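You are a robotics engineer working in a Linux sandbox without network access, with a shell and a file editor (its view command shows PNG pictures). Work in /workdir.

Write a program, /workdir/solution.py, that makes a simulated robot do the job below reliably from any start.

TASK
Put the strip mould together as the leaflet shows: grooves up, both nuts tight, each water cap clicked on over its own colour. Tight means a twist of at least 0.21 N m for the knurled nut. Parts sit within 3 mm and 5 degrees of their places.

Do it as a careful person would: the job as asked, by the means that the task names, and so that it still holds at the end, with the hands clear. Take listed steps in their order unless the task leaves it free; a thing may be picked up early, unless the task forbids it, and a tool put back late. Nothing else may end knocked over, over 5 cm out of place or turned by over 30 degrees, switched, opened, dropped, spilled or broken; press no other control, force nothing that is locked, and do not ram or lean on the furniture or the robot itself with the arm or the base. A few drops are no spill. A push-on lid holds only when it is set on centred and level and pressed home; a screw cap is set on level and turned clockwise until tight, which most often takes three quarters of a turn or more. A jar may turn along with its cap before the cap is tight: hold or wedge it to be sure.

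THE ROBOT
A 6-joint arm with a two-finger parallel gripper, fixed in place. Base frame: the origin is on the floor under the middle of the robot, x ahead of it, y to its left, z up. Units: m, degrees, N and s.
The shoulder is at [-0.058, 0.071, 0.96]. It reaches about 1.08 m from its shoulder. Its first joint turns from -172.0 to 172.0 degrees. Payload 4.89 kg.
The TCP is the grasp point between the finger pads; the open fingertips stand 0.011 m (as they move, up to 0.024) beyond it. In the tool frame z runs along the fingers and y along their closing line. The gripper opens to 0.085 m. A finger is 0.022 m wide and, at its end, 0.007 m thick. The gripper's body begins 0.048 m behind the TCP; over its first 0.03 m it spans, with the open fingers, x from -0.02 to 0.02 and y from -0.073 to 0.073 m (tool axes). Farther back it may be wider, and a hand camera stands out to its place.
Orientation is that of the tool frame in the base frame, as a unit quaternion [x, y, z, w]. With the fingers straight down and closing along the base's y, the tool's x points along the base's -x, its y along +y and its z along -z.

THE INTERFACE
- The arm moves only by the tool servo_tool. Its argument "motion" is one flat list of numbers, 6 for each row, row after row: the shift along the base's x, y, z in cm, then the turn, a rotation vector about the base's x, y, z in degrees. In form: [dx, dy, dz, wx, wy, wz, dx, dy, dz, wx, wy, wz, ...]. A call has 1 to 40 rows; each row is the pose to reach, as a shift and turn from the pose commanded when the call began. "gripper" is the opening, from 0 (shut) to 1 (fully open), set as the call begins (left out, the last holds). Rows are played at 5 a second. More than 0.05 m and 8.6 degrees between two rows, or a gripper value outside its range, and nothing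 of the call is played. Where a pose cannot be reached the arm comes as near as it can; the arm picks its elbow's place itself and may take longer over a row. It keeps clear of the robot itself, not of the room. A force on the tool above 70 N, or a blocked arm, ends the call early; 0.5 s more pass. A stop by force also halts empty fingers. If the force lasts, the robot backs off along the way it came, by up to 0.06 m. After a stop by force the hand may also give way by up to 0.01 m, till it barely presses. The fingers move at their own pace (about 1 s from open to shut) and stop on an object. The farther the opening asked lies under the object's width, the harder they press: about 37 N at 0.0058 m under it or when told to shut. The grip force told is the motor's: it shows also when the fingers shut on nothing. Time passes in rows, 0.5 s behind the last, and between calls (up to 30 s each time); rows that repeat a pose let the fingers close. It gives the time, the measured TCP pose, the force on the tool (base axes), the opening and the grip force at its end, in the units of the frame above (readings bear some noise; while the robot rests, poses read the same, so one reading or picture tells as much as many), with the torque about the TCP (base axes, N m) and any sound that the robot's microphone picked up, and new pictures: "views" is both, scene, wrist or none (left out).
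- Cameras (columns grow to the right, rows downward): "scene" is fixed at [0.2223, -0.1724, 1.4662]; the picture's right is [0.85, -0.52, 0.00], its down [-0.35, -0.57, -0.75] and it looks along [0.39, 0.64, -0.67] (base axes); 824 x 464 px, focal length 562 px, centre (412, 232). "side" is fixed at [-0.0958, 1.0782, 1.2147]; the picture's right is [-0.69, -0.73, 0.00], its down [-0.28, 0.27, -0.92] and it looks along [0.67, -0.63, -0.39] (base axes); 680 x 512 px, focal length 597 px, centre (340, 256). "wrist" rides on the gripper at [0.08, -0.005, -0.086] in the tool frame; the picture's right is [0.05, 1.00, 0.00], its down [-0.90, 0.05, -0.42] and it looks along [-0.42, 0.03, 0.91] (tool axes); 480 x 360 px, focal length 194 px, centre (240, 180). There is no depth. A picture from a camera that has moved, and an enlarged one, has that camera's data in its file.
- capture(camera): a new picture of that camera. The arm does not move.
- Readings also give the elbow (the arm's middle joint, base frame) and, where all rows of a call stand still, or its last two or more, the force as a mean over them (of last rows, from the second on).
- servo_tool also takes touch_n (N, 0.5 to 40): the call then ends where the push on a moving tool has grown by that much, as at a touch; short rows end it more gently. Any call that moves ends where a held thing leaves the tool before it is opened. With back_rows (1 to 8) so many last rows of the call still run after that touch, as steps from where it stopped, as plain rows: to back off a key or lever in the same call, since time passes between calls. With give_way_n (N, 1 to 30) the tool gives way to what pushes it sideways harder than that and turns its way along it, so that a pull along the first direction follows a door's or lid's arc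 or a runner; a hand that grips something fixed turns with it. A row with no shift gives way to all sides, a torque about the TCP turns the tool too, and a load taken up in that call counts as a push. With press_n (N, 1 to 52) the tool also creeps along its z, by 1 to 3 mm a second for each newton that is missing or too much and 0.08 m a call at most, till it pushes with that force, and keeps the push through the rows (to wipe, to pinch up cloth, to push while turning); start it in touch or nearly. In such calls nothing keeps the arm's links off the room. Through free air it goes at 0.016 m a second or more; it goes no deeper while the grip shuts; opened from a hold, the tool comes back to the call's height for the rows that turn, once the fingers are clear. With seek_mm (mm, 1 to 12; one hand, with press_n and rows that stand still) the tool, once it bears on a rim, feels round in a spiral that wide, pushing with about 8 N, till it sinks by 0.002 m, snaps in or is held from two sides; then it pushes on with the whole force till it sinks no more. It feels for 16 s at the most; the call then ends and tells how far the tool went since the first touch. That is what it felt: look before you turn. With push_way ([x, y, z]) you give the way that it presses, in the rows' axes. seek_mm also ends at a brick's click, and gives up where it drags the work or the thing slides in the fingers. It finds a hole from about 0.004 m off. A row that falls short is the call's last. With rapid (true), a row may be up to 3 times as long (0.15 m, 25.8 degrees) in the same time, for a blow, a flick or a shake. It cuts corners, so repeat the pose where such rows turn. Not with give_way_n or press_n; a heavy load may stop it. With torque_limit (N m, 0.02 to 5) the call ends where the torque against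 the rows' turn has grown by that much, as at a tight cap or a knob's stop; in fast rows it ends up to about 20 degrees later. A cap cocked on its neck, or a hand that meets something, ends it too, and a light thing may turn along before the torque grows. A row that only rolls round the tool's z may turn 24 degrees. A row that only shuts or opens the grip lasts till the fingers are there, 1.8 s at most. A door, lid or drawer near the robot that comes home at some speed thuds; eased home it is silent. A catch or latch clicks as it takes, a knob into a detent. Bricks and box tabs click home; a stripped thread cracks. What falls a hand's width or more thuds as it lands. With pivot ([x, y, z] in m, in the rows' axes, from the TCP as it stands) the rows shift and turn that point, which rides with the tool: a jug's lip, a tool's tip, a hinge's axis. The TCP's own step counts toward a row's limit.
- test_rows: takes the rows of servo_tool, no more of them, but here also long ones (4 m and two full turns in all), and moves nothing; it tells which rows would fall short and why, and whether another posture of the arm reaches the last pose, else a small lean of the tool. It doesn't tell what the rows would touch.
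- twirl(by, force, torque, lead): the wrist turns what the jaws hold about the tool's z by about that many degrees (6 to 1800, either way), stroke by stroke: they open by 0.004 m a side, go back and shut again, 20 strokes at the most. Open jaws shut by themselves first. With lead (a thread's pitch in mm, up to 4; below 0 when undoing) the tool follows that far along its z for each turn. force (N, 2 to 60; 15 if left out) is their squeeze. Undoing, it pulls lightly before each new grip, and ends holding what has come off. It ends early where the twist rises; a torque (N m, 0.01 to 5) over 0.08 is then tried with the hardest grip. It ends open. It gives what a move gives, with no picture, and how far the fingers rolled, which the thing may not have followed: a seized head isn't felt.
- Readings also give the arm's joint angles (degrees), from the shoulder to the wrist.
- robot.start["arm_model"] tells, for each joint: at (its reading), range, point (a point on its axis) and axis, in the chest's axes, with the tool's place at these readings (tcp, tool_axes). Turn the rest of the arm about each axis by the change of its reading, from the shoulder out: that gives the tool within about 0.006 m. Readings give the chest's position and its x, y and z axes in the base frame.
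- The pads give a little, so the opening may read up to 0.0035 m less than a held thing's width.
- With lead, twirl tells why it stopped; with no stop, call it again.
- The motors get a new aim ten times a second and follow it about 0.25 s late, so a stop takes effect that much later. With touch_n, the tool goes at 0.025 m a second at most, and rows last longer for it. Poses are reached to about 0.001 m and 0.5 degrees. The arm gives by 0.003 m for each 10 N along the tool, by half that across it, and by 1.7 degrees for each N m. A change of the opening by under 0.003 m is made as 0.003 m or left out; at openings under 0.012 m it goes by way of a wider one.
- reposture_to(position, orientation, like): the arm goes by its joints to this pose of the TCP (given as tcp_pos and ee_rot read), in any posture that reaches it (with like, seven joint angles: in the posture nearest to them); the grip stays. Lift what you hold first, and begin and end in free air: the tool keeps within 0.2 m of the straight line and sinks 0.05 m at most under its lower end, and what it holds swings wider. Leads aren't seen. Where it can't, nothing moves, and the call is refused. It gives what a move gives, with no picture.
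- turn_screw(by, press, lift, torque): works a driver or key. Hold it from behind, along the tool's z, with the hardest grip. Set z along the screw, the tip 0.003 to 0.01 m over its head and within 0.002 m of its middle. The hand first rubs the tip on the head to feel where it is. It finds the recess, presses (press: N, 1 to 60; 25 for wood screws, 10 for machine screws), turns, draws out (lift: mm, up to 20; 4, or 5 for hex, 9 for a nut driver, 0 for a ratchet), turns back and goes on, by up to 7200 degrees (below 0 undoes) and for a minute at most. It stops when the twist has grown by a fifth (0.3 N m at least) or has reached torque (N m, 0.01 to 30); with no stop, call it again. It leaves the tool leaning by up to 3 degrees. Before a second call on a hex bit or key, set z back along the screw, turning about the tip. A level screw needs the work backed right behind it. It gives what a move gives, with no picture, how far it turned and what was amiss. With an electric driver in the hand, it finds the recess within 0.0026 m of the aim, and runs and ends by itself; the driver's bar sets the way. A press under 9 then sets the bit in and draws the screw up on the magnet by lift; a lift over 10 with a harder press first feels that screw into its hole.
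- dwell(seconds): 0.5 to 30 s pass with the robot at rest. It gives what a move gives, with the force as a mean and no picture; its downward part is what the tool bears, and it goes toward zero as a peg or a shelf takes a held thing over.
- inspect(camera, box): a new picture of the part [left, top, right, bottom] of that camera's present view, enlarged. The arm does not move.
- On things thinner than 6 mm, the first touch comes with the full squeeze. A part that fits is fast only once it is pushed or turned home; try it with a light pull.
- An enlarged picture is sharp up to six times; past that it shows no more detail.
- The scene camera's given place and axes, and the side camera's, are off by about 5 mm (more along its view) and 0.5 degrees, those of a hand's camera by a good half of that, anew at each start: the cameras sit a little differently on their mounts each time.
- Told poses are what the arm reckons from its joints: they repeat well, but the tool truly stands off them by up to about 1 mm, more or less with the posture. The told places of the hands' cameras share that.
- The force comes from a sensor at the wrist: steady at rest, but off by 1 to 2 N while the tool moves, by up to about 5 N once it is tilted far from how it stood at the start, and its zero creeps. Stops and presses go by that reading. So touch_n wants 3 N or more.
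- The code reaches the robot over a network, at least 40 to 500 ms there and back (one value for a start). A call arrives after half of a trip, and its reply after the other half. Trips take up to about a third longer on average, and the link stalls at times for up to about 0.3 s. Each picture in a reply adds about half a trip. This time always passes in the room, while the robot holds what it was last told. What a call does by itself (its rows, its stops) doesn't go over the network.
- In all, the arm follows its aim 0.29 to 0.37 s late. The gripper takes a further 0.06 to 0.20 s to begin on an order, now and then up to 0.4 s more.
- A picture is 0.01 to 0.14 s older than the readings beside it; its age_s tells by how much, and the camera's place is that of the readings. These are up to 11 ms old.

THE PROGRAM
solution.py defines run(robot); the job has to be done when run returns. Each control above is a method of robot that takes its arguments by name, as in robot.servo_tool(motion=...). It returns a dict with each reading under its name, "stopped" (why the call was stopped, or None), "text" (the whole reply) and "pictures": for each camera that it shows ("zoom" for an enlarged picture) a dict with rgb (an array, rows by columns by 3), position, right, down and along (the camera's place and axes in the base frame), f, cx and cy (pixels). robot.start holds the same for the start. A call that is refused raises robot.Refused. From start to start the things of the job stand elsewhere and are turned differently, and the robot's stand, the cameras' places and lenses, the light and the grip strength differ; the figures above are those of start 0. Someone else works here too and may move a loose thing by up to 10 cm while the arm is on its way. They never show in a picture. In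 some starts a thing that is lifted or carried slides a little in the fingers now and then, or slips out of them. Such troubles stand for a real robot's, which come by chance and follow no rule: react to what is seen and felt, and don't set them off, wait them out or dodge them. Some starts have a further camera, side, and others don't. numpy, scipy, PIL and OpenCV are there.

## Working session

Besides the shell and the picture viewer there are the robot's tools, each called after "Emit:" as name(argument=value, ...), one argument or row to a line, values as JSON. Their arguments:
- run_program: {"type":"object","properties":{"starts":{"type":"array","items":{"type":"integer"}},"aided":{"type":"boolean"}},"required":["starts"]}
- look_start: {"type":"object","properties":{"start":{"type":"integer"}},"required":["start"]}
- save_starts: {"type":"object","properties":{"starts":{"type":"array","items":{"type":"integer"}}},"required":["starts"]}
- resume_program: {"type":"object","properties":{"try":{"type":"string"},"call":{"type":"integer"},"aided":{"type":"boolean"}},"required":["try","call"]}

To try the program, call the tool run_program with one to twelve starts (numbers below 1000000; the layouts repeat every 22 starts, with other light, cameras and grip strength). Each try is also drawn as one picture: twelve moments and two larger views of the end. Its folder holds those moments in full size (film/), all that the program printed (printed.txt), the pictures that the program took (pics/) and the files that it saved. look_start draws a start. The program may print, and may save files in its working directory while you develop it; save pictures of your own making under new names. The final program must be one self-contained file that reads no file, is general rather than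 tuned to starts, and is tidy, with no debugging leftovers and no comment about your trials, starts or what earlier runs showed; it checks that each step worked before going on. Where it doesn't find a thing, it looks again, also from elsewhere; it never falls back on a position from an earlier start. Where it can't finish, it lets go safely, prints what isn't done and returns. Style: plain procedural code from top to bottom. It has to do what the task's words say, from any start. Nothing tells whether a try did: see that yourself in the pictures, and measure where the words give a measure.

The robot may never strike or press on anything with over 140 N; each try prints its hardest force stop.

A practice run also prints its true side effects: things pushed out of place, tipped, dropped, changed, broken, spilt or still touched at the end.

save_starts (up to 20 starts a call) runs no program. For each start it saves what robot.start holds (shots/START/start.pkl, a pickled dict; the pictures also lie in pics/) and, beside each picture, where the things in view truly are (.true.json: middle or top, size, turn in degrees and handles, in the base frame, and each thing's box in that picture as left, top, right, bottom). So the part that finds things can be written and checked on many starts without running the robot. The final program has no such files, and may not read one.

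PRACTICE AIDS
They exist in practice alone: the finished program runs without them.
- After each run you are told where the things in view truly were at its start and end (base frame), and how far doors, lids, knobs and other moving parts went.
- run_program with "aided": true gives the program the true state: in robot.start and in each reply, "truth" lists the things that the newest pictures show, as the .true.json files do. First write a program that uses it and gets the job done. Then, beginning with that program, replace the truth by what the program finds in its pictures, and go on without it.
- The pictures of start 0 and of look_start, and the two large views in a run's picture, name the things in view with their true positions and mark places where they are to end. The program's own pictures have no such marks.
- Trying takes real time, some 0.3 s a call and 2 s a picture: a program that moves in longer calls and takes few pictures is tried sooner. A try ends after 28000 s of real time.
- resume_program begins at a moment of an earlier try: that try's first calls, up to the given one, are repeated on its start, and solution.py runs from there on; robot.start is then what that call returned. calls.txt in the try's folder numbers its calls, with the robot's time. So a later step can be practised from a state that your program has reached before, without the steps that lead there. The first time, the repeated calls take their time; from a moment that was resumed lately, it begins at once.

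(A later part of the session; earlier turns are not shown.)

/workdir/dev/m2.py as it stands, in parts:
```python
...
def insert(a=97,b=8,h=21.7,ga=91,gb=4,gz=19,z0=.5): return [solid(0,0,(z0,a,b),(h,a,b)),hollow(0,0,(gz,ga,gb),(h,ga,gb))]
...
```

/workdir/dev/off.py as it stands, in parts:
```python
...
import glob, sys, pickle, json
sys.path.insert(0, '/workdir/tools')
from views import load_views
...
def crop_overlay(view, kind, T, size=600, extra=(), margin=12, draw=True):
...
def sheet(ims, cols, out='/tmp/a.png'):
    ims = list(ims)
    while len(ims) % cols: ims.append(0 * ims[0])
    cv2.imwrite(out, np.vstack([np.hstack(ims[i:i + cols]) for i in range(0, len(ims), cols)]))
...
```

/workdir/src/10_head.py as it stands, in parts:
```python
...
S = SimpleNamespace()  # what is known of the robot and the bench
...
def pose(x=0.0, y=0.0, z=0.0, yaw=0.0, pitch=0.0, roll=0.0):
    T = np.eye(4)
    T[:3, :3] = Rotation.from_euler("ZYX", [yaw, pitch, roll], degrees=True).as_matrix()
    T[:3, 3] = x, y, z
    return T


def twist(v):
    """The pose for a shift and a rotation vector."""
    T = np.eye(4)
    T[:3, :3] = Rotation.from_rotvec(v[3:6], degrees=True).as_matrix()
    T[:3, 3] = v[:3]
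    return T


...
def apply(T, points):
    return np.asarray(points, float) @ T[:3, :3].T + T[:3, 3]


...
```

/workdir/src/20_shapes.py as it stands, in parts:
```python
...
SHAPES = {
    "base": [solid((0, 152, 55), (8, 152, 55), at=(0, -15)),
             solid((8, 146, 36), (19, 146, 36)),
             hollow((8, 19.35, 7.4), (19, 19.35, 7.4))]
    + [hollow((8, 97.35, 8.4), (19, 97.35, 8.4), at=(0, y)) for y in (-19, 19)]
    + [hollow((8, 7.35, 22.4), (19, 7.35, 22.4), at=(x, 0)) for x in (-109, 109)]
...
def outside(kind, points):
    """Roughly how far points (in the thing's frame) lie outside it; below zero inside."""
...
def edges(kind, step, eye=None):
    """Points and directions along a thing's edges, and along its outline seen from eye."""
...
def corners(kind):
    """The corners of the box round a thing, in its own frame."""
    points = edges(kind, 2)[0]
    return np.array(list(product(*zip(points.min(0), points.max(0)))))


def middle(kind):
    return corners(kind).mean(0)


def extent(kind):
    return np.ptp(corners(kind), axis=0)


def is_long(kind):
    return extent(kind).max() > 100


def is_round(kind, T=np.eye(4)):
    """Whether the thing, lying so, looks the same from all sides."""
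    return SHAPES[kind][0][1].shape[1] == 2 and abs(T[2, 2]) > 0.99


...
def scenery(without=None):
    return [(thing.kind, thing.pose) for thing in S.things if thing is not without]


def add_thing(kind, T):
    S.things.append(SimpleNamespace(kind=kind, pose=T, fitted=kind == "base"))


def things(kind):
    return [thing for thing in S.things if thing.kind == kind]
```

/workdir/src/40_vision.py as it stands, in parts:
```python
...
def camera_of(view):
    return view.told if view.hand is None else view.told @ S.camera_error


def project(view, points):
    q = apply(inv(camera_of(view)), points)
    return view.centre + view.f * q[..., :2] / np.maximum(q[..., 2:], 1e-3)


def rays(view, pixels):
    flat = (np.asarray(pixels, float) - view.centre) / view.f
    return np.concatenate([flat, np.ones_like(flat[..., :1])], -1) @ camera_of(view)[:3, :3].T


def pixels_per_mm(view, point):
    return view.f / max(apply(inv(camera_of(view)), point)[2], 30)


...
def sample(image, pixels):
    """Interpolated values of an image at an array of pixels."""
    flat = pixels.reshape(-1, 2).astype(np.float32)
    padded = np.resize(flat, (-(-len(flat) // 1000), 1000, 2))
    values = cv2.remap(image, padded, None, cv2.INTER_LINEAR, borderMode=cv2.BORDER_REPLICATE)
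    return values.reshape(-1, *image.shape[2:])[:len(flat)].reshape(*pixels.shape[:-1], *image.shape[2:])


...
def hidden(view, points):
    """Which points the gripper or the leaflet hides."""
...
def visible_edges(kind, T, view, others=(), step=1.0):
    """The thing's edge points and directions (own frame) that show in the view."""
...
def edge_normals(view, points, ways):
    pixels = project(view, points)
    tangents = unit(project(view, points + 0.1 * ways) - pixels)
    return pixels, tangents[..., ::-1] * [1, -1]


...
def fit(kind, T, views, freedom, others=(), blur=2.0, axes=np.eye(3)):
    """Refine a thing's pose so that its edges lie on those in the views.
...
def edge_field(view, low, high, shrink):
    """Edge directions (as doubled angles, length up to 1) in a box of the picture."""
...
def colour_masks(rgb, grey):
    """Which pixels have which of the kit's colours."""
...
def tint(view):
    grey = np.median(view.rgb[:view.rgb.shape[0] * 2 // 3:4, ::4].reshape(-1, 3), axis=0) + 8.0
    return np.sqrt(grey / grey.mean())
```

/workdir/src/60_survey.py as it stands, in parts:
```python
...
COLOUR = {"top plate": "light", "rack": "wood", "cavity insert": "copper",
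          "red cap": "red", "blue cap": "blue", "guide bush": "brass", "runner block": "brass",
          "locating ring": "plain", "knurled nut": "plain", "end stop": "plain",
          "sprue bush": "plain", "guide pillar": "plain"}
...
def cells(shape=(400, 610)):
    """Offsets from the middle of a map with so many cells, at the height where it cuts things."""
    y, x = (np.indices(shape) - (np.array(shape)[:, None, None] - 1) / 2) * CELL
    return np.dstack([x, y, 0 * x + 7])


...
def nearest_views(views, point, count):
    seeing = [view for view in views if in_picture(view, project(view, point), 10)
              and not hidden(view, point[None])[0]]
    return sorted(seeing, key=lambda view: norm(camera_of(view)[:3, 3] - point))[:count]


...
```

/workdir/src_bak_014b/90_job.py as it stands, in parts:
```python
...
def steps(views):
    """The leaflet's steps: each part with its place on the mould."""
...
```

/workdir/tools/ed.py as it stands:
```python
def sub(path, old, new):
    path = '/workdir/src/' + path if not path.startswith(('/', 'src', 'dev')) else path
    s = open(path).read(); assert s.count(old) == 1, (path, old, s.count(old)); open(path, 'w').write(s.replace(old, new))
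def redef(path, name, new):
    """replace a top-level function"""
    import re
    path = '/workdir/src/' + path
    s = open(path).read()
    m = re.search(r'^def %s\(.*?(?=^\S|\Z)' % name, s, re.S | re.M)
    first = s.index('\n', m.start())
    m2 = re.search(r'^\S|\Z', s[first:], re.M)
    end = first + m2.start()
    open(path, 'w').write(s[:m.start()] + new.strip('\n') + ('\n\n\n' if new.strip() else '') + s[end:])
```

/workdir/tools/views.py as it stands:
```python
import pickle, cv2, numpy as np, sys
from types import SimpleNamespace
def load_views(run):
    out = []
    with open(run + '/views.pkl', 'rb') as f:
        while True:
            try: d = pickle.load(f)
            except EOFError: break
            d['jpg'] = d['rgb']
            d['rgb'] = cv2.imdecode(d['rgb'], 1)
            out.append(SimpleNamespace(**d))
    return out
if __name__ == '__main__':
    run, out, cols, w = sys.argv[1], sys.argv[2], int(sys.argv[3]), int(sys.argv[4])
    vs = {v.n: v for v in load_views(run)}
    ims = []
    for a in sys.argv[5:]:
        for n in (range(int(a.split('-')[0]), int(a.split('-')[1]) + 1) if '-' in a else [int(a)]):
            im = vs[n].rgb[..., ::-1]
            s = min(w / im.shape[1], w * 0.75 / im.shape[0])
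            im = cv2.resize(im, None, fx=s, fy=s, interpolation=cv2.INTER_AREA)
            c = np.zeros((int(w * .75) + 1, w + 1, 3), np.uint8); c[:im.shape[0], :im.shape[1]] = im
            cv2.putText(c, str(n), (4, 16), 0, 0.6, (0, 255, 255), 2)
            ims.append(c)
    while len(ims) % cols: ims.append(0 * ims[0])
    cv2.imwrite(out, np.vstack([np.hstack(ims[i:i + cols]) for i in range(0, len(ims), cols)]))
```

```bash
cd /workdir && cat > src/80_strays.py <<'E'
# ---------------------------------------------------------------- parts that have gone astray

VOXEL = 3.0


def silhouette(view, kind, T, margin):
    mask = np.zeros(view.rgb.shape[:2], np.uint8)
    outline = cv2.convexHull(project(view, apply(T, edges(kind, 3)[0])).clip(-9999, 9999).astype(np.int32))
    cv2.fillConvexPoly(mask, outline, 1)
    cv2.polylines(mask, [outline], True, 1, 1 + int(2 * margin * pixels_per_mm(view, T[:3, 3])))
    return mask > 0


def differing(these, those):
    """The entries of one scenery that the other does not have."""
    return [(kind, T) for kind, T in these if not any(
        kind == other and abs(apply(T, corners(kind)) - apply(U, corners(kind))).max() < 1.5 for other, U in those)]


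def novelty(view, first):
    """For each pixel, how unlike the first look at the bench it is, the known changes aside."""
    now, then = (np.log(cv2.GaussianBlur(v.rgb.astype(np.float32), (0, 0), 1.2) + 20) for v in (view, first))
    kept = np.ones(then.shape[:2], np.float32)
    for kind, T in differing(S.first_scenery, scenery()):
        kept[silhouette(first, kind, T, 6)] = 0
    for size in (21, 61, 181):
        share = cv2.blur(kept, (size, size))
        fill = (kept == 0) & (share > 0.1)
        then[fill] = cv2.blur(then * kept[..., None], (size, size))[fill] / share[fill, None]
        kept[fill] = 1
    marks = apply(pose(*view.hand[:2, 3], S.table + 10), list(product((-80, 80), (-80, 80), (0,))))
    warp = cv2.getPerspectiveTransform(*np.float32([project(first, marks), project(view, marks)]))
    then = cv2.warpPerspective(then, warp, kept.shape[::-1], borderMode=cv2.BORDER_REPLICATE)
    then += np.median((now - then)[::8, ::8], axis=(0, 1))
    near = np.ones((5, 5))
    unlike = norm(now - np.clip(now, cv2.erode(then, near), cv2.dilate(then, near)), axis=2)
    for kind, T in differing(scenery(), S.first_scenery):
        mask = silhouette(view, kind, T, 1)
        if mask.any():
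            unlike[mask] = np.minimum(unlike[mask], norm(now[mask] - np.median(now[mask], axis=0), axis=1))
    return np.clip((unlike - 0.1) / 0.3, 0, 1)


def occupancy(kind, views):
    """A grid over the bench: in what share of the views each voxel looks new, and the grid's frame."""
    frame = S.bench @ pose(*cells()[0, 0, :2], -2 * VOXEL) @ np.diag([VOXEL] * 3 + [1])
    shape = (np.r_[2 * cells()[-1, -1, :2], extent(kind).max() + 60] / VOXEL).astype(int)
    layer = apply(frame, np.moveaxis(np.indices((*shape[:2], 1)), 0, -1)[:, :, 0])
    sums = np.zeros((*shape, 2), np.float32)
    for view, first in zip(views, S.first_views):
        eye = camera_of(view)[:3, 3]
        sight = rays(view, np.dstack(np.indices(view.rgb.shape[:2])[::-1, 4::8, 4::8]))
        ground = eye + sight * (S.table - eye[2]) / np.minimum(sight[..., 2:], -0.1)
        seen = ~hidden(view, ground.reshape(-1, 3)).reshape(ground.shape[:2]) / norm(ground - eye, axis=2) ** 2
        seen = cv2.resize(np.pad(seen[1:-1, 1:-1], 1).astype(np.float32) * 1e5, view.rgb.shape[1::-1])
        coloured = colour_masks(cv2.GaussianBlur(view.rgb, (0, 0), 0.8), tint(view)).get(COLOUR[kind], 1)
        image = np.dstack([seen * novelty(view, first) * (0.5 + 0.5 * coloured), seen]).astype(np.float32)
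        for k in range(shape[2]):
            sums[:, :, k] += sample(image, project(view, layer + [0, 0, k * VOXEL]))
    return sums[..., 0] / np.maximum(sums[..., 1], 1), frame


E
cat > dev/cases.py <<'E'
def case(run, i):
    """set S as at the i-th survey of the run; returns its views"""
    run = '/workdir/runs/' + run
    vs = {}
    with open(run + '/views.pkl', 'rb') as f:
        while True:
            try: d = pickle.load(f)
            except EOFError: break
            vs[d['n']] = d
    ns = [n for n in sorted(vs) if abs(vs[n]['centre'] - (719.5, 539.5)).max() < 1 and vs[n]['width'] > 80 and vs[n]['hand'] is not None and len(vs[n]['rgb']) > 250000]
    def get(n):
        d = dict(vs[n]); d['rgb'] = cv2.imdecode(d['rgb'], 1); return SimpleNamespace(**d)
    if len(ns) < 7 * i + 7: return None
    d, sh = pickle.load(open(run + '/stock.pkl', 'rb'))
    S.__dict__.clear(); S.__dict__.update(d); SHAPES['leaflet'] = sh['leaflet']
    first = scenery()
    views = [get(n) for n in ns[7 * i:7 * i + 7]]
    S.__dict__.update(views[0].state); S.skins = {}
    S.first_views, S.first_scenery = [get(n) for n in ns[:7]], first
    return views
def assume_fitted(n, lost):
    """rebuilt runs: the first n steps are done"""
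    S.things = [t for t in S.things if t.kind not in [k for k, _ in S.steps[:n]] + [lost]]
    for kind, place in S.steps[:n]: add_thing(kind, S.base @ place); S.things[-1].fitted = True
E
cat > dev/t22.py <<'E'
exec(open('dev/off.py').read()); exec(open('dev/cases.py').read())
ims = []
for run, i, kind, n in [('029_start82', 3, 'cavity insert', 2), ('029_start87', 3, 'cavity insert', 2), ('029_start84', 3, 'end stop', 8), ('028_start0', 3, 'guide pillar', 0), ('028_start12', 3, 'sprue bush', 0), ('029_start84', 1, 'end stop', 3)]:
    views = case(run, i)
    if n: assume_fitted(n, kind)
    t = time.time(); g, frame = occupancy(kind, views); print(run, g.shape, time.time() - t)
    ims.append(cv2.resize(cv2.applyColorMap((g[:, :, 3:].max(2).T[::-1] * 255).astype(np.uint8), cv2.COLORMAP_TURBO), None, fx=2, fy=2))
sheet(ims, 2)
E
python3 dev/t22.py
```

```text
029_start82 (406, 266, 82) 5.893409967422485
029_start87 (406, 266, 81) 5.67920994758606
029_start84 (406, 266, 35) 3.7645509243011475
028_start0 (406, 266, 38) 3.5586466789245605
028_start12 (406, 266, 27) 2.872251510620117
029_start84 (406, 266, 35) 3.4584765434265137
```

View /tmp/a.png

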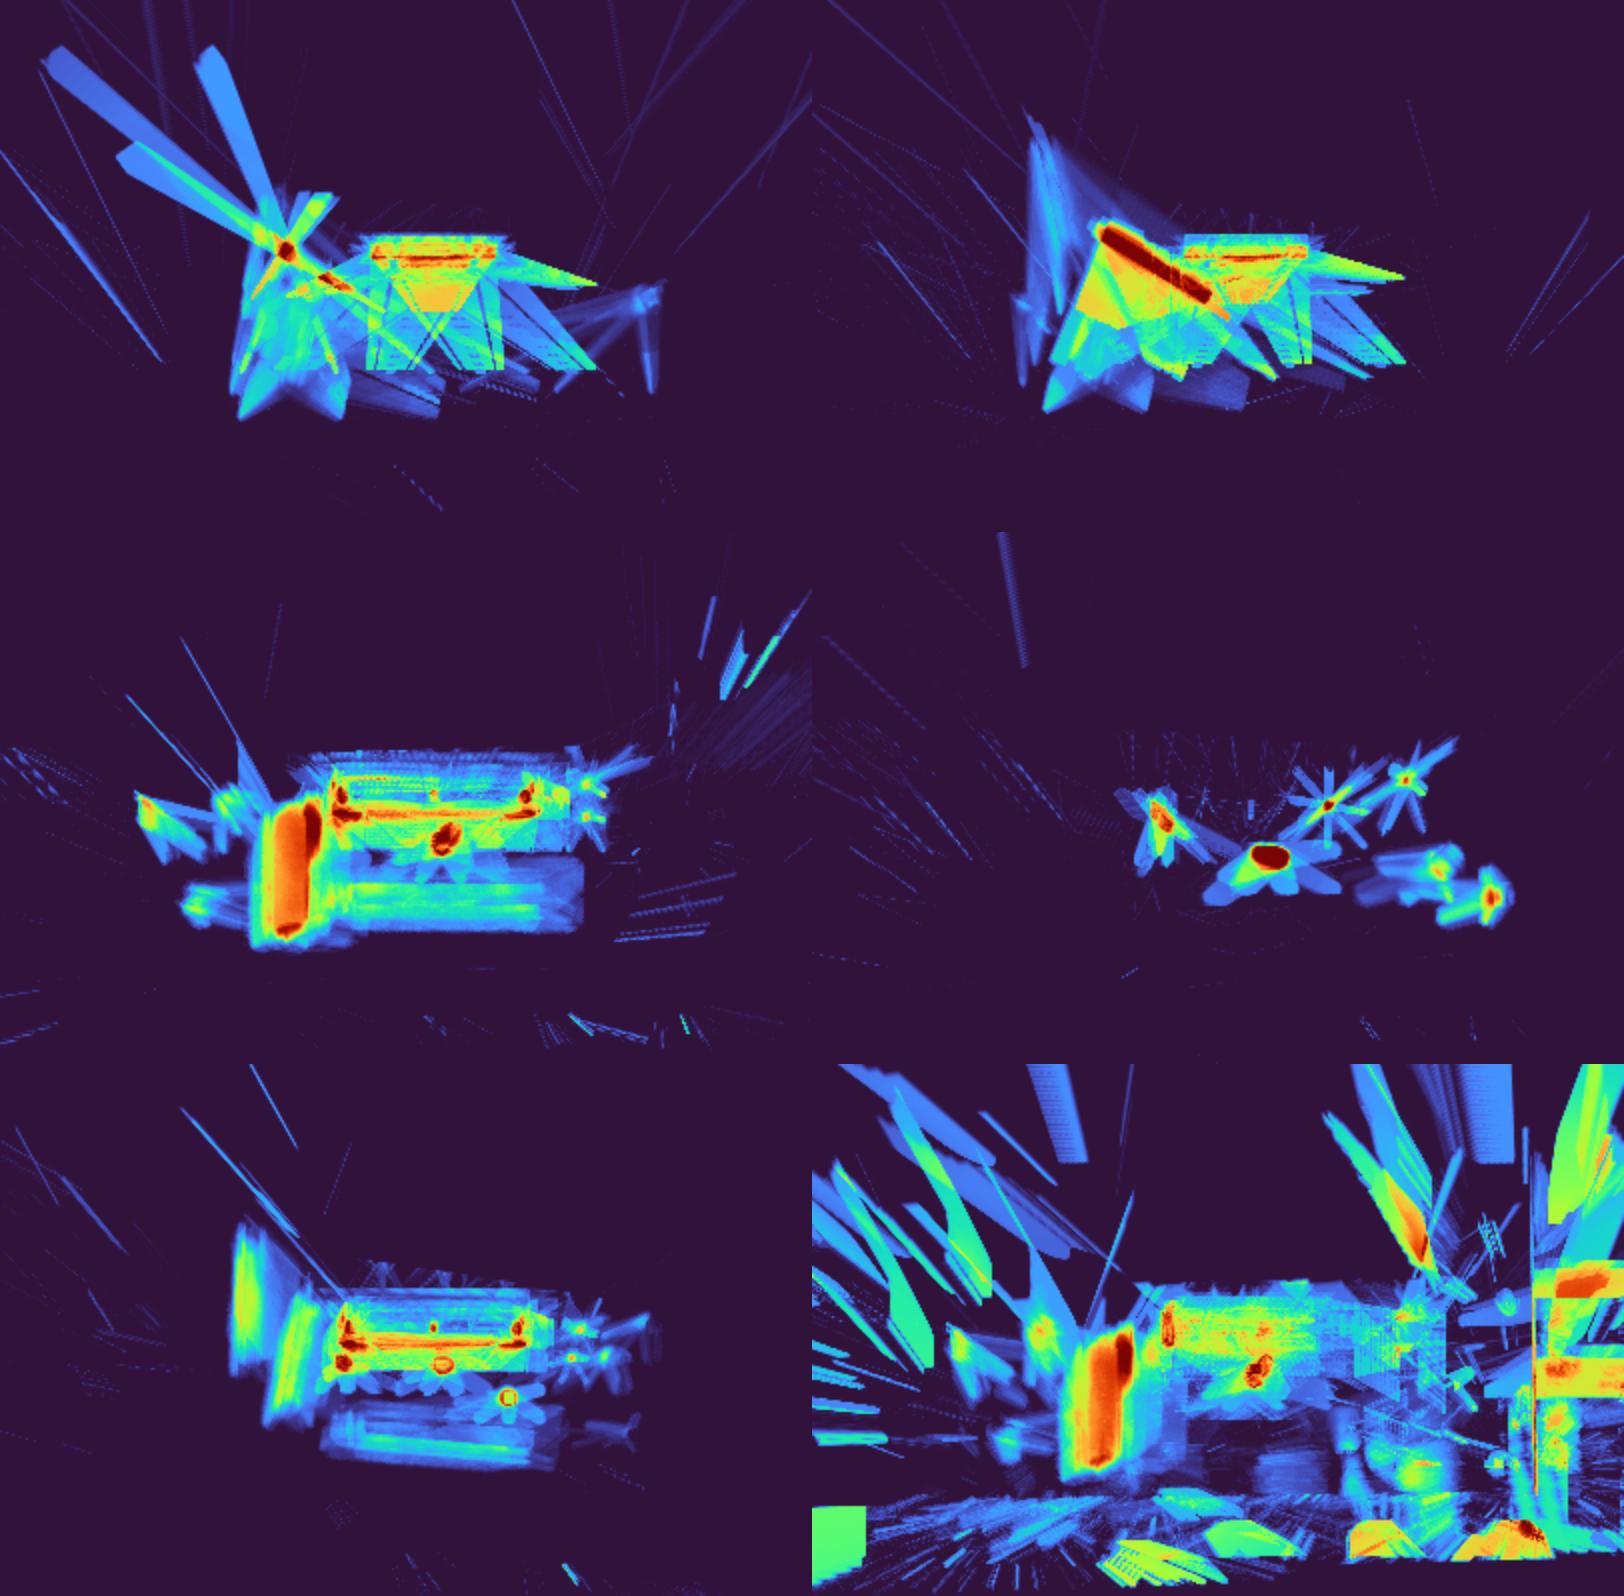

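```bash
cd /workdir && python3 - <<'E'
import sys
sys.path.insert(0,'/workdir/tools')
from ed import *
redef('80_strays.py', 'novelty', '''
def novelty(view, first):
    """For each pixel, how unlike the first look at the bench it is, the known changes aside."""
    now, then = (np.log(cv2.GaussianBlur(v.rgb.astype(np.float32), (0, 0), 1.2) + 20) for v in (view, first))
    marks = apply(pose(*view.hand[:2, 3], S.table + 10), list(product((-80, 80), (-80, 80), (0,))))
    warp = cv2.getPerspectiveTransform(*np.float32([project(first, marks), project(view, marks)]))
    then = cv2.warpPerspective(then, warp, now.shape[1::-1], borderMode=cv2.BORDER_REPLICATE)
    then += np.median((now - then)[::8, ::8], axis=(0, 1))
    near = np.ones((5, 5))
    unlike = norm(now - np.clip(now, cv2.erode(then, near), cv2.dilate(then, near)), axis=2)
    bench = cv2.resize(cv2.medianBlur(view.rgb[::8, ::8].copy(), 35), now.shape[1::-1])
    expected = [(silhouette(view, *gone, 15), np.log(bench + 20.0)) for gone in differing(S.first_scenery, scenery())]
    for come in differing(scenery(), S.first_scenery):
        mask = silhouette(view, *come, 1)
        if mask.any():
            unlike[mask] = np.minimum(unlike[mask], norm(now[mask] - np.median(now[mask], axis=0), axis=1))
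    for gone in differing(S.first_scenery, scenery()):
        mask = silhouette(view, *gone, 15)
        unlike[mask] = np.minimum(unlike[mask], norm(now[mask] - np.log(bench[mask] + 20.0), axis=1) - 0.05)
    return np.clip((unlike - 0.1) / 0.3, 0, 1)
'''.replace('''    expected = [(silhouette(view, *gone, 15), np.log(bench + 20.0)) for gone in differing(S.first_scenery, scenery())]
''', ''))
E
python3 dev/t22.py
```

```text
029_start82 (406, 266, 82) 5.805628299713135
029_start87 (406, 266, 81) 5.638806581497192
029_start84 (406, 266, 35) 3.5467019081115723
028_start0 (406, 266, 38) 3.250467300415039
028_start12 (406, 266, 27) 2.791987895965576
029_start84 (406, 266, 35) 3.2601571083068848
```

View /tmp/a.png

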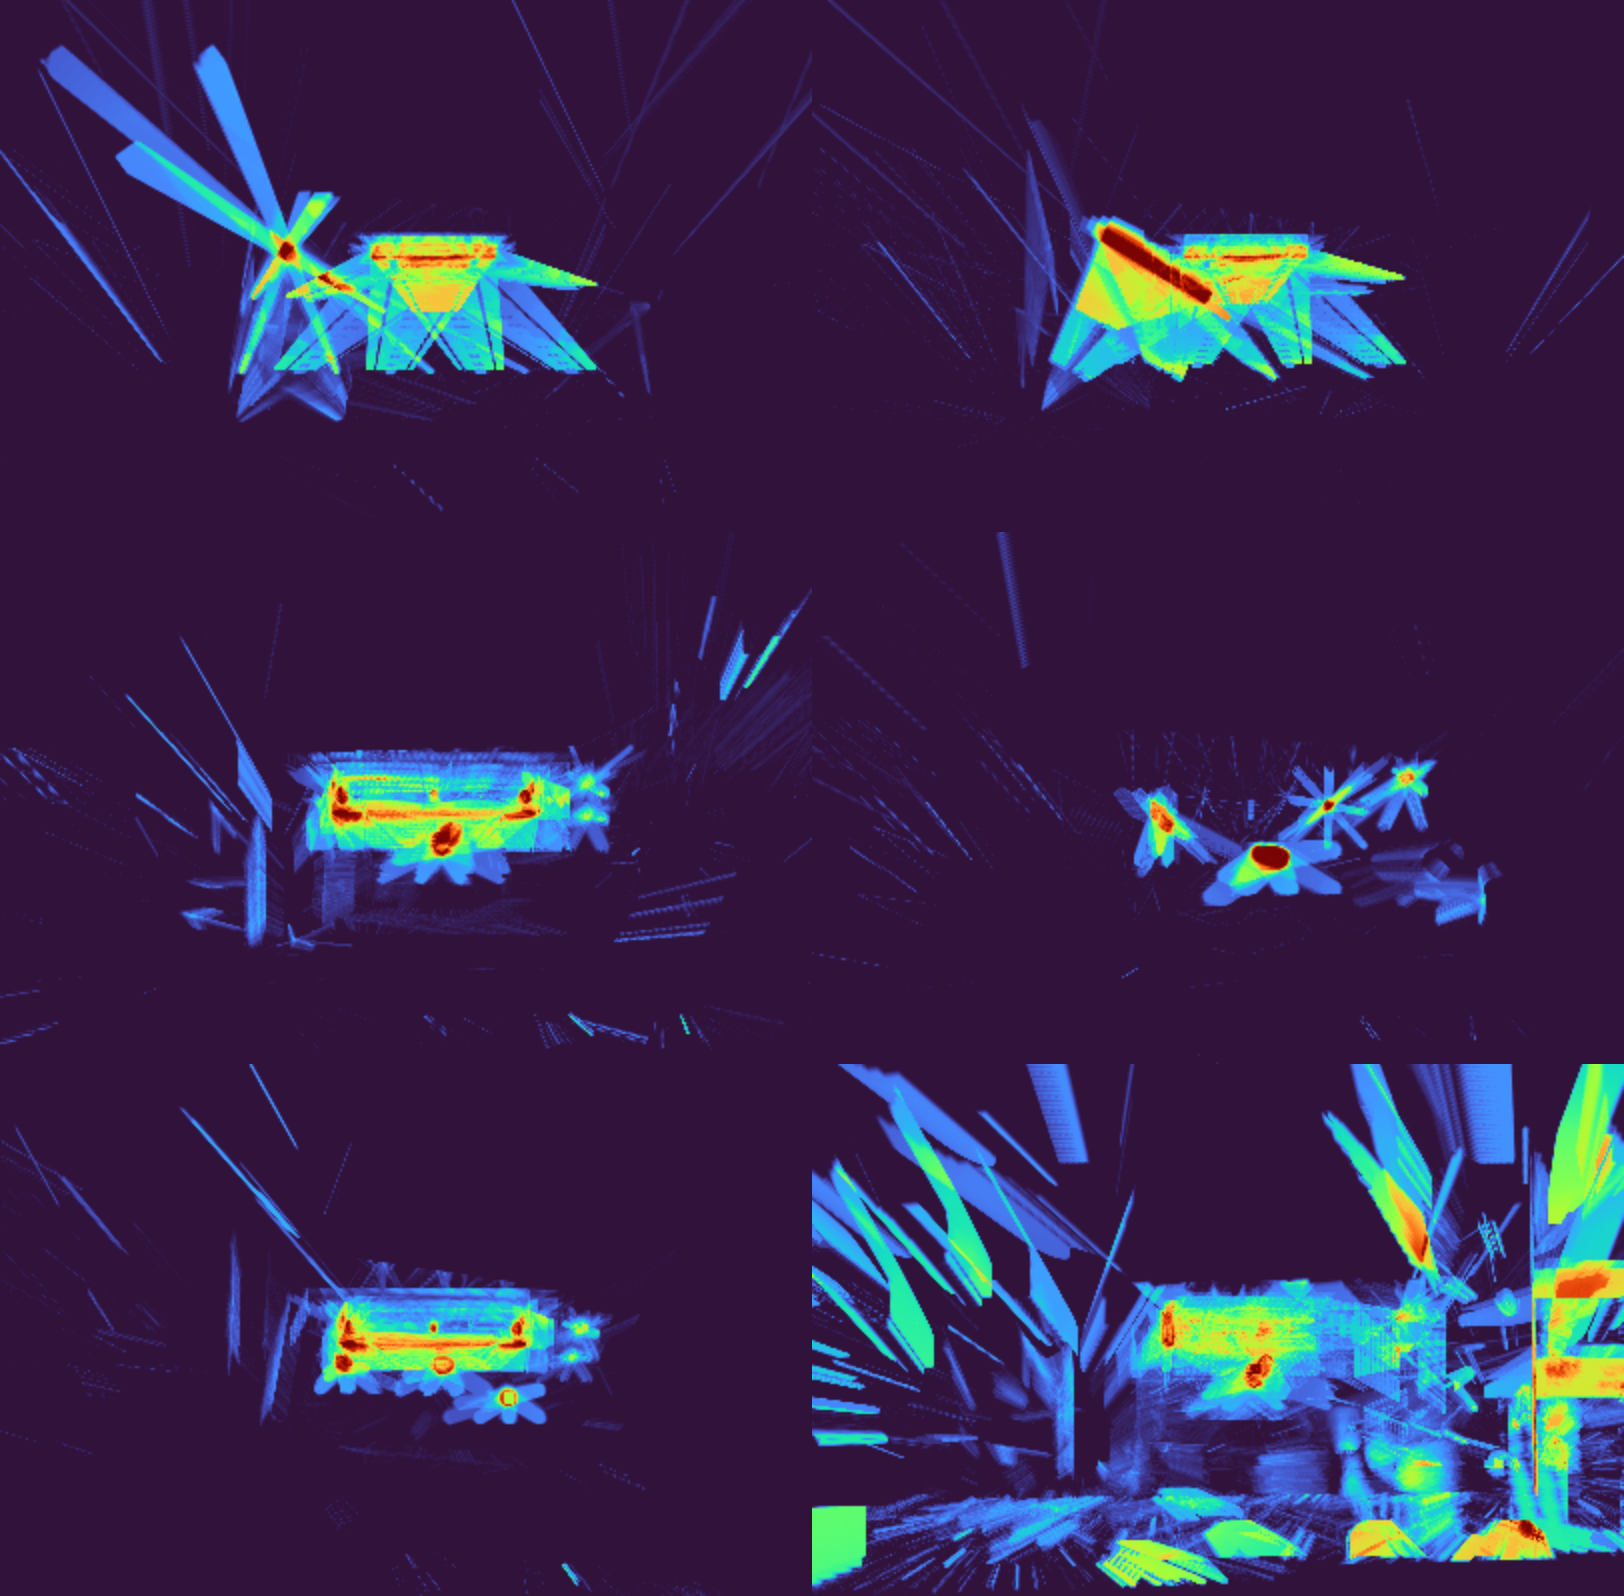

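```bash
cd /workdir && python3 - <<'E'
import sys
sys.path.insert(0,'/workdir/tools')
from ed import *
redef('40_vision.py', 'search', '''
def matches(kind, guesses, views, reach, step, others=(), ways=np.eye(3)[:2]):
    """Each guess, shifted along the ways by up to reach to where it matches best, with its score."""
    ticks = np.arange(-round(reach / step), round(reach / step) + 1) * step
    shifts = np.array(list(product(ticks, repeat=len(ways)))) @ ways
    extremes = np.array(list(product(ticks[[0, -1]], repeat=len(ways)))) @ ways
    spacing = np.clip(extent(kind).max() / 40, 2, 8)
    sums, counts = np.zeros((len(guesses), len(shifts))), np.full((len(guesses), 1), 10.0)
    for view in views:
        around = project(view, np.vstack([apply(T, corners(kind)) for T in guesses])[:, None] + extremes)
        size = view.rgb.shape[1::-1]
        low = np.clip(around.min((0, 1)) - 8, 0, size).astype(int)
        high = np.clip(around.max((0, 1)) + 8, 0, size).astype(int)
        if (high - low).min() < 8:
            continue
        field = edge_field(view, low, high, step * pixels_per_mm(view, guesses[0][:3, 3]))
        field[[0, -1]] = field[:, [0, -1]] = 0
        for i, T in enumerate(guesses):
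            points, along = visible_edges(kind, T, view, others, spacing)
            if len(points):
                world = apply(T, points)
                nx, ny = edge_normals(view, world, along @ T[:3, :3].T)[1].T
                found = sample(field, project(view, world + shifts[:, None]) - low)
                sums[i] += (found * np.c_[nx * nx - ny * ny, 2 * nx * ny]).sum((1, 2))
                counts[i] += len(points)
    return [(pose(*shifts[scores.argmax()]) @ T, scores.max()) for T, scores in zip(guesses, sums / counts)]


def search(*details):
    """The best of the matches."""
    return max(matches(*details), key=lambda match: match[1])
''')
E
cat >> src/80_strays.py <<'E'
def taken_up(shape, frame):
    """Which voxels lie within the bench or a known thing."""
    taken = np.zeros(shape, np.float32)
    taken[:, :, :2] = 1
    for kind, T in scenery():
        box = apply(inv(frame) @ T, corners(kind)).clip(0, shape).astype(int)
        for k in range(box[:, 2].min(), min(box[:, 2].max() + 1, shape[2])):
            part = taken[box[:, 0].min():box[:, 0].max() + 1, box[:, 1].min():box[:, 1].max() + 1, k:k + 1]
            voxels = np.moveaxis(np.indices(part.shape), 0, -1) + [*box.min(0)[:2], k]
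            part[outside(kind, apply(inv(T) @ frame, voxels)) < -0.5] = 1
    return taken


def lumps(kind, views):
    """The places where something new has the part's bulk: for each, the poses that fill it best."""
    filled, frame = occupancy(kind, views)
    taken, size, dice = taken_up(filled.shape, frame), extent(kind), np.random.default_rng(0)
    filled = filled ** 2 * (1 - taken)
    probes = dice.uniform(-1, 1, (4000, 3)) * (size / 2 + 7)
    gap = outside(kind, probes + middle(kind))
    inner, outer = probes[gap < -1][:100], probes[(gap > 3) & (gap < 7)][:100]

    def mean_of(grid, points, places, turns):
        voxels = apply(inv(frame), places[:, None] + points @ turns.inv().as_matrix())
        return ndimage.map_coordinates(grid, voxels.T, order=1, mode="nearest").mean(0)

    def marks_of(*poses):
        return mean_of(filled, inner, *poses) - 0.5 * mean_of(filled, outer, *poses) - 2 * mean_of(taken, inner, *poses)

    density, found = ndimage.uniform_filter(filled, int(np.median(size).clip(0, 20) / VOXEL) | 1), []
    for _ in range(8):
        seed = np.array(np.unravel_index(density.argmax(), density.shape))
        density[tuple(slice(max(0, i - 7), i + 8) for i in seed)] = 0
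        places, turns = np.tile(apply(frame, seed), (300, 1)), Rotation.from_quat(dice.normal(size=(300, 4)))
        marks = marks_of(places, turns)
        for stride in np.geomspace(0.3, 0.02, 40 + int(size.max() / 2)):
            shifts, spins = dice.normal(0, stride, (2, 300, 3)) * (dice.random((2, 300, 3)) < 0.5)
            tried = places + turns.apply(shifts * size), turns * Rotation.from_rotvec(spins * size.max() / 200)
            better = marks_of(*tried) > marks
            places[better], turns[better] = tried[0][better], tried[1][better]
            marks[better] = marks_of(places[better], turns[better])
        poses = [twist(np.r_[places[i], turns[i].as_rotvec(degrees=True)]) @ pose(*-middle(kind))
                 for i in np.argsort(-marks)[:40 if is_long(kind) else 200]]
        found.append((marks.max(), poses))
    return sorted(found, key=lambda lump: -lump[0])


def flips(kind, T):
    """The poses in which the part has much the same outline as in T."""
    rolls = range(0, 360, 90 if kind == "cavity insert" else 180)
    return [T @ pose(*middle(kind), roll=roll) @ pose(*-middle(kind)) for roll in rolls]


def best_fit(kind, guesses, views):
    """Of the guesses, freely fitted, the pose that the most edges bear out, and its score."""
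    def rated(T):
        T, score = fit(kind, T, views, [3, 3, 3, 10, 10, 0 if is_round(kind) else 10], others, 2, T[:3, :3])
        return (score - 0.2) * sum(len(visible_edges(kind, T, view, others)[0]) for view in views), T, score

    centre = apply(guesses[0], middle(kind))
    others = [(other, U) for other, U in scenery()
              if outside(other, apply(inv(U), centre)) < 40 + extent(kind).max() / 2]
    rough = sorted(matches(kind, guesses, views, 6, 1.5, others, np.eye(3)), key=lambda match: -match[1])
    best = max((rated(T) for T, _ in rough[:12]), key=lambda entry: entry[0])
    return max((rated(T) for T in flips(kind, best[1])), key=lambda entry: entry[0])[1:]


E
cat > dev/t23.py <<'E'
exec(open('dev/off.py').read()); exec(open('dev/cases.py').read())
A = [('029_start82', 3, 'cavity insert', 2), ('029_start87', 3, 'cavity insert', 2), ('029_start84', 3, 'end stop', 8), ('029_start84', 1, 'end stop', 3)]
B = [(f'028_start{k}', 3, j, 0) for k in (0, 4, 10, 13) for j in (1, 2, 3)]
C = [(f'028_start{k}', 3, j, 0) for k in (9, 12, 16, 20, 21) for j in (1, 2, 3)]
D = [(f'028_start{k}', j, j, 0) for k in (0, 4, 10, 13, 9, 12, 16, 20, 21) for j in (4, 5)]
ims = []
for run, i, kind, n in eval(sys.argv[1]):
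    if isinstance(kind, int):
        if case(run, kind) is None: continue
        kind = S.dropped[0]; at = (inv(S.base) @ S.dropped[1])[:3, 3].round()
    else: at = None
    views = case(run, i)
    if views is None: continue
    if n: assume_fitted(n, kind)
    t = time.time(); L = lumps(kind, views); print(run, i, kind, at, 'time', round(time.time() - t), [round(float(l[0]), 2) for l in L])
    R = []
    for mark, poses in L[:4]:
        near = nearest_views(views, apply(poses[0], middle(kind)), 4)
        T, score = best_fit(kind, poses, near)
        print('    ', round(mark, 2), round(score, 2), apply(inv(S.base) @ T, middle(kind)).round(1), T[2, :3].round(2), 'moved', (apply(T, middle(kind)) - apply(poses[0], middle(kind))).round(), round(time.time() - t), flush=True)
        R.append((score + 0.5 * mark, T, near))
    _, T, near = max(R, key=lambda r: r[0])
    for v in (near * 2)[:2]:
        ims.append(crop_overlay(v, kind, T, 260)); cv2.putText(ims[-1], run[9:] + ' ' + kind, (3, 254), 0, 0.5, (0, 255, 255))
    sheet(ims, 6, sys.argv[2])
E
(timeout 560 python3 dev/t23.py A /tmp/a.png > /tmp/a.log 2>&1 & timeout 560 python3 dev/t23.py 'B[:6]' /tmp/b.png > /tmp/b.log 2>&1; wait); cat /tmp/a.log /tmp/b.log
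```

```text
029_start82 3 cavity insert None time 14 [0.69, 0.69, 0.69, 0.69, 0.69, 0.69, 0.66, 0.65]
     0.69 0.72 [-220.    20.3   93.6] [-1.  0.  0.] moved [-1. -1.  2.] 22
     0.69 0.72 [-220.    20.3   93.6] [ 1. -0.  0.] moved [-1. -2.  2.] 30
     0.69 0.72 [-220.    20.3   93.6] [-1.  0.  0.] moved [-1. -1.  1.] 38
     0.69 0.72 [-220.    20.3   93.6] [-1.  0.  0.] moved [-1. -1.  1.] 46
029_start87 3 cavity insert None time 14 [0.71, 0.71, 0.71, 0.71, 0.7, 0.7, 0.7, 0.7]
     0.71 0.7 [-133.3   -3.    27.2] [-0.1   0.99  0.04] moved [ 2.  1. -2.] 23
     0.71 0.7 [-133.3   -3.    27.2] [-0.1   0.99  0.04] moved [-1. -5. -3.] 32
     0.71 0.7 [-133.3   -3.    27.2] [-0.1   0.99  0.04] moved [-2. -3.  2.] 40
     0.71 0.7 [-133.3   -3.    27.2] [-0.1   0.99  0.04] moved [-2. -3.  2.] 49
029_start84 3 end stop None time 8 [0.59, 0.58, 0.58, 0.58, 0.42, 0.27, 0.15, 0.11]
     0.59 0.52 [ 20.8 -64.2  19.6] [ 0.01 -0.01 -1.  ] moved [-2. -2.  3.] 19
     0.58 0.51 [ 20.8 -64.2  19.6] [-0.01  0.01 -1.  ] moved [-2. -2.  3.] 31
     0.58 0.51 [ 20.8 -64.2  19.6] [-0.01  0.01 -1.  ] moved [-2. -3.  2.] 42
     0.58 0.51 [ 20.8 -64.2  19.6] [0.01 0.01 1.  ] moved [-1.  1.  1.] 54
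029_start84 1 end stop None time 8 [0.58, 0.55, 0.55, 0.54, 0.53, 0.52, 0.51, 0.43]
     0.58 0.37 [ 412.3 -298.3  115.7] [0.77 0.27 0.58] moved [-2.  6. -1.] 11
     0.55 0.16 [514.8  62.6  85.7] [-0.95  0.18 -0.25] moved [  7.  -6. -18.] 17
     0.55 0.12 [478.   64.3  76.8] [0.95 0.09 0.28] moved [  9.   5. -24.] 24
     0.54 0.15 [502.9  66.8  72.6] [ 0.75  0.18 -0.64] moved [  7. -21. -11.] 30
028_start0 3 runner block [-121.  -28.   40.] time 7 [0.84, 0.83, 0.8, 0.47, 0.21, 0.21, 0.21, 0.13]
     0.84 0.72 [-125.   -32.3   30.8] [-0.01  0.    1.  ] moved [-2. -2. -2.] 15
     0.83 0.72 [-125.   -32.3   30.8] [-0.01  0.    1.  ] moved [-2. -2. -2.] 24
     0.8 0.72 [-125.   -32.3   30.8] [ 0.01 -0.    1.  ] moved [-3. -1. -2.] 32
     0.47 0.35 [-118.7  -50.3   75.3] [ 0.84  0.4  -0.36] moved [-7. -4. 30.] 40
028_start0 3 end stop [ 48. -60.  42.] time 7 [0.87, 0.84, 0.84, 0.81, 0.81, 0.4, 0.36, 0.36]
     0.87 0.62 [ 38.1 -88.1   6.5] [ 0.01 -1.    0.  ] moved [ 3.  1. -1.] 18
     0.84 0.62 [ 38.1 -88.1   6.5] [ 0.01  1.   -0.  ] moved [ 3. -0. -4.] 28
     0.84 0.62 [ 38.1 -88.1   6.5] [-0.01 -1.   -0.  ] moved [ 1. -0. -0.] 38
     0.81 0.62 [ 38.1 -88.1   6.5] [-0.01 -1.   -0.  ] moved [ 2.  2. -3.] 49
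028_start0 3 guide pillar [124. -15.  32.] time 8 [0.84, 0.82, 0.81, 0.76, 0.74, 0.49, 0.47, 0.39]
     0.84 0.31 [ 30.6 -90.9  16.3] [0.94 0.2  0.26] moved [-9.  4. 12.] 13
     0.82 0.31 [ 30.6 -90.9  16.2] [-0.34 -0.9  -0.26] moved [-9.  6. 12.] 19
     0.81 0.27 [ 40.7 -94.4   0.9] [-0.46  0.89 -0.08] moved [-9. -5. -4.] 25
     0.76 0.31 [ 30.6 -90.9  16.3] [ 0.03  0.96 -0.26] moved [-5.  4.  9.] 30
028_start4 3 runner block [ 37. -67.  42.] time 7 [0.85, 0.85, 0.82, 0.81, 0.69, 0.17, 0.16, 0.14]
     0.85 0.54 [ 37.3 -66.   19.6] [ 0. -0.  1.] moved [-0.  0. -1.] 17
     0.85 0.54 [ 37.3 -66.   19.6] [-0.  0.  1.] moved [ 0.  1. -1.] 27
     0.82 0.54 [ 37.3 -66.   19.6] [-0.  0.  1.] moved [-0.  1. -3.] 36
     0.81 0.54 [ 37.3 -66.   19.6] [ 0. -0.  1.] moved [ 1.  1. -7.] 45
028_start4 3 end stop [-37. -26.  62.] time 7 [0.6, 0.58, 0.56, 0.53, 0.37, 0.35, 0.27, 0.25]
     0.6 0.44 [-21.   -2.9  27.8] [0.03 1.   0.04] moved [  7. -14.  -7.] 17
     0.58 0.44 [-21.   -2.9  27.8] [ 0.03 -1.   -0.04] moved [  9. -12.  -8.] 26
     0.56 0.44 [-21.   -2.9  27.8] [ 0.03 -1.   -0.04] moved [ 6. -4. -9.] 36
     0.53 0.27 [ 52.3 -46.1  52.1] [0.4  0.31 0.86] moved [-42. -80.  12.] 45
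028_start4 3 guide pillar [-117.  -51.   44.] time 7 [0.57, 0.56, 0.53, 0.48, 0.48, 0.28, 0.27, 0.23]
     0.57 0.27 [-20.5 -11.   18.2] [-0.25 -0.82 -0.52] moved [  3. -13. -23.] 12
     0.56 0.27 [-14.9  -4.5  31.8] [-0.78  0.62  0.02] moved [  8. -18. -10.] 17
     0.53 0.29 [-13.3 -12.9  22. ] [-0.91 -0.35  0.22] moved [-9. -8. -4.] 22
     0.48 0.58 [-168.5  -94.5    0.3] [-0.93 -0.37 -0.01] moved [ 3.  4. -6.] 28
```

```bash
cd /workdir && python3 -c "
import cv2, numpy as np
cv2.imwrite('/tmp/c.png', np.vstack([cv2.imread('/tmp/a.png'), cv2.imread('/tmp/b.png')]))"
```

```text
(no output)
```

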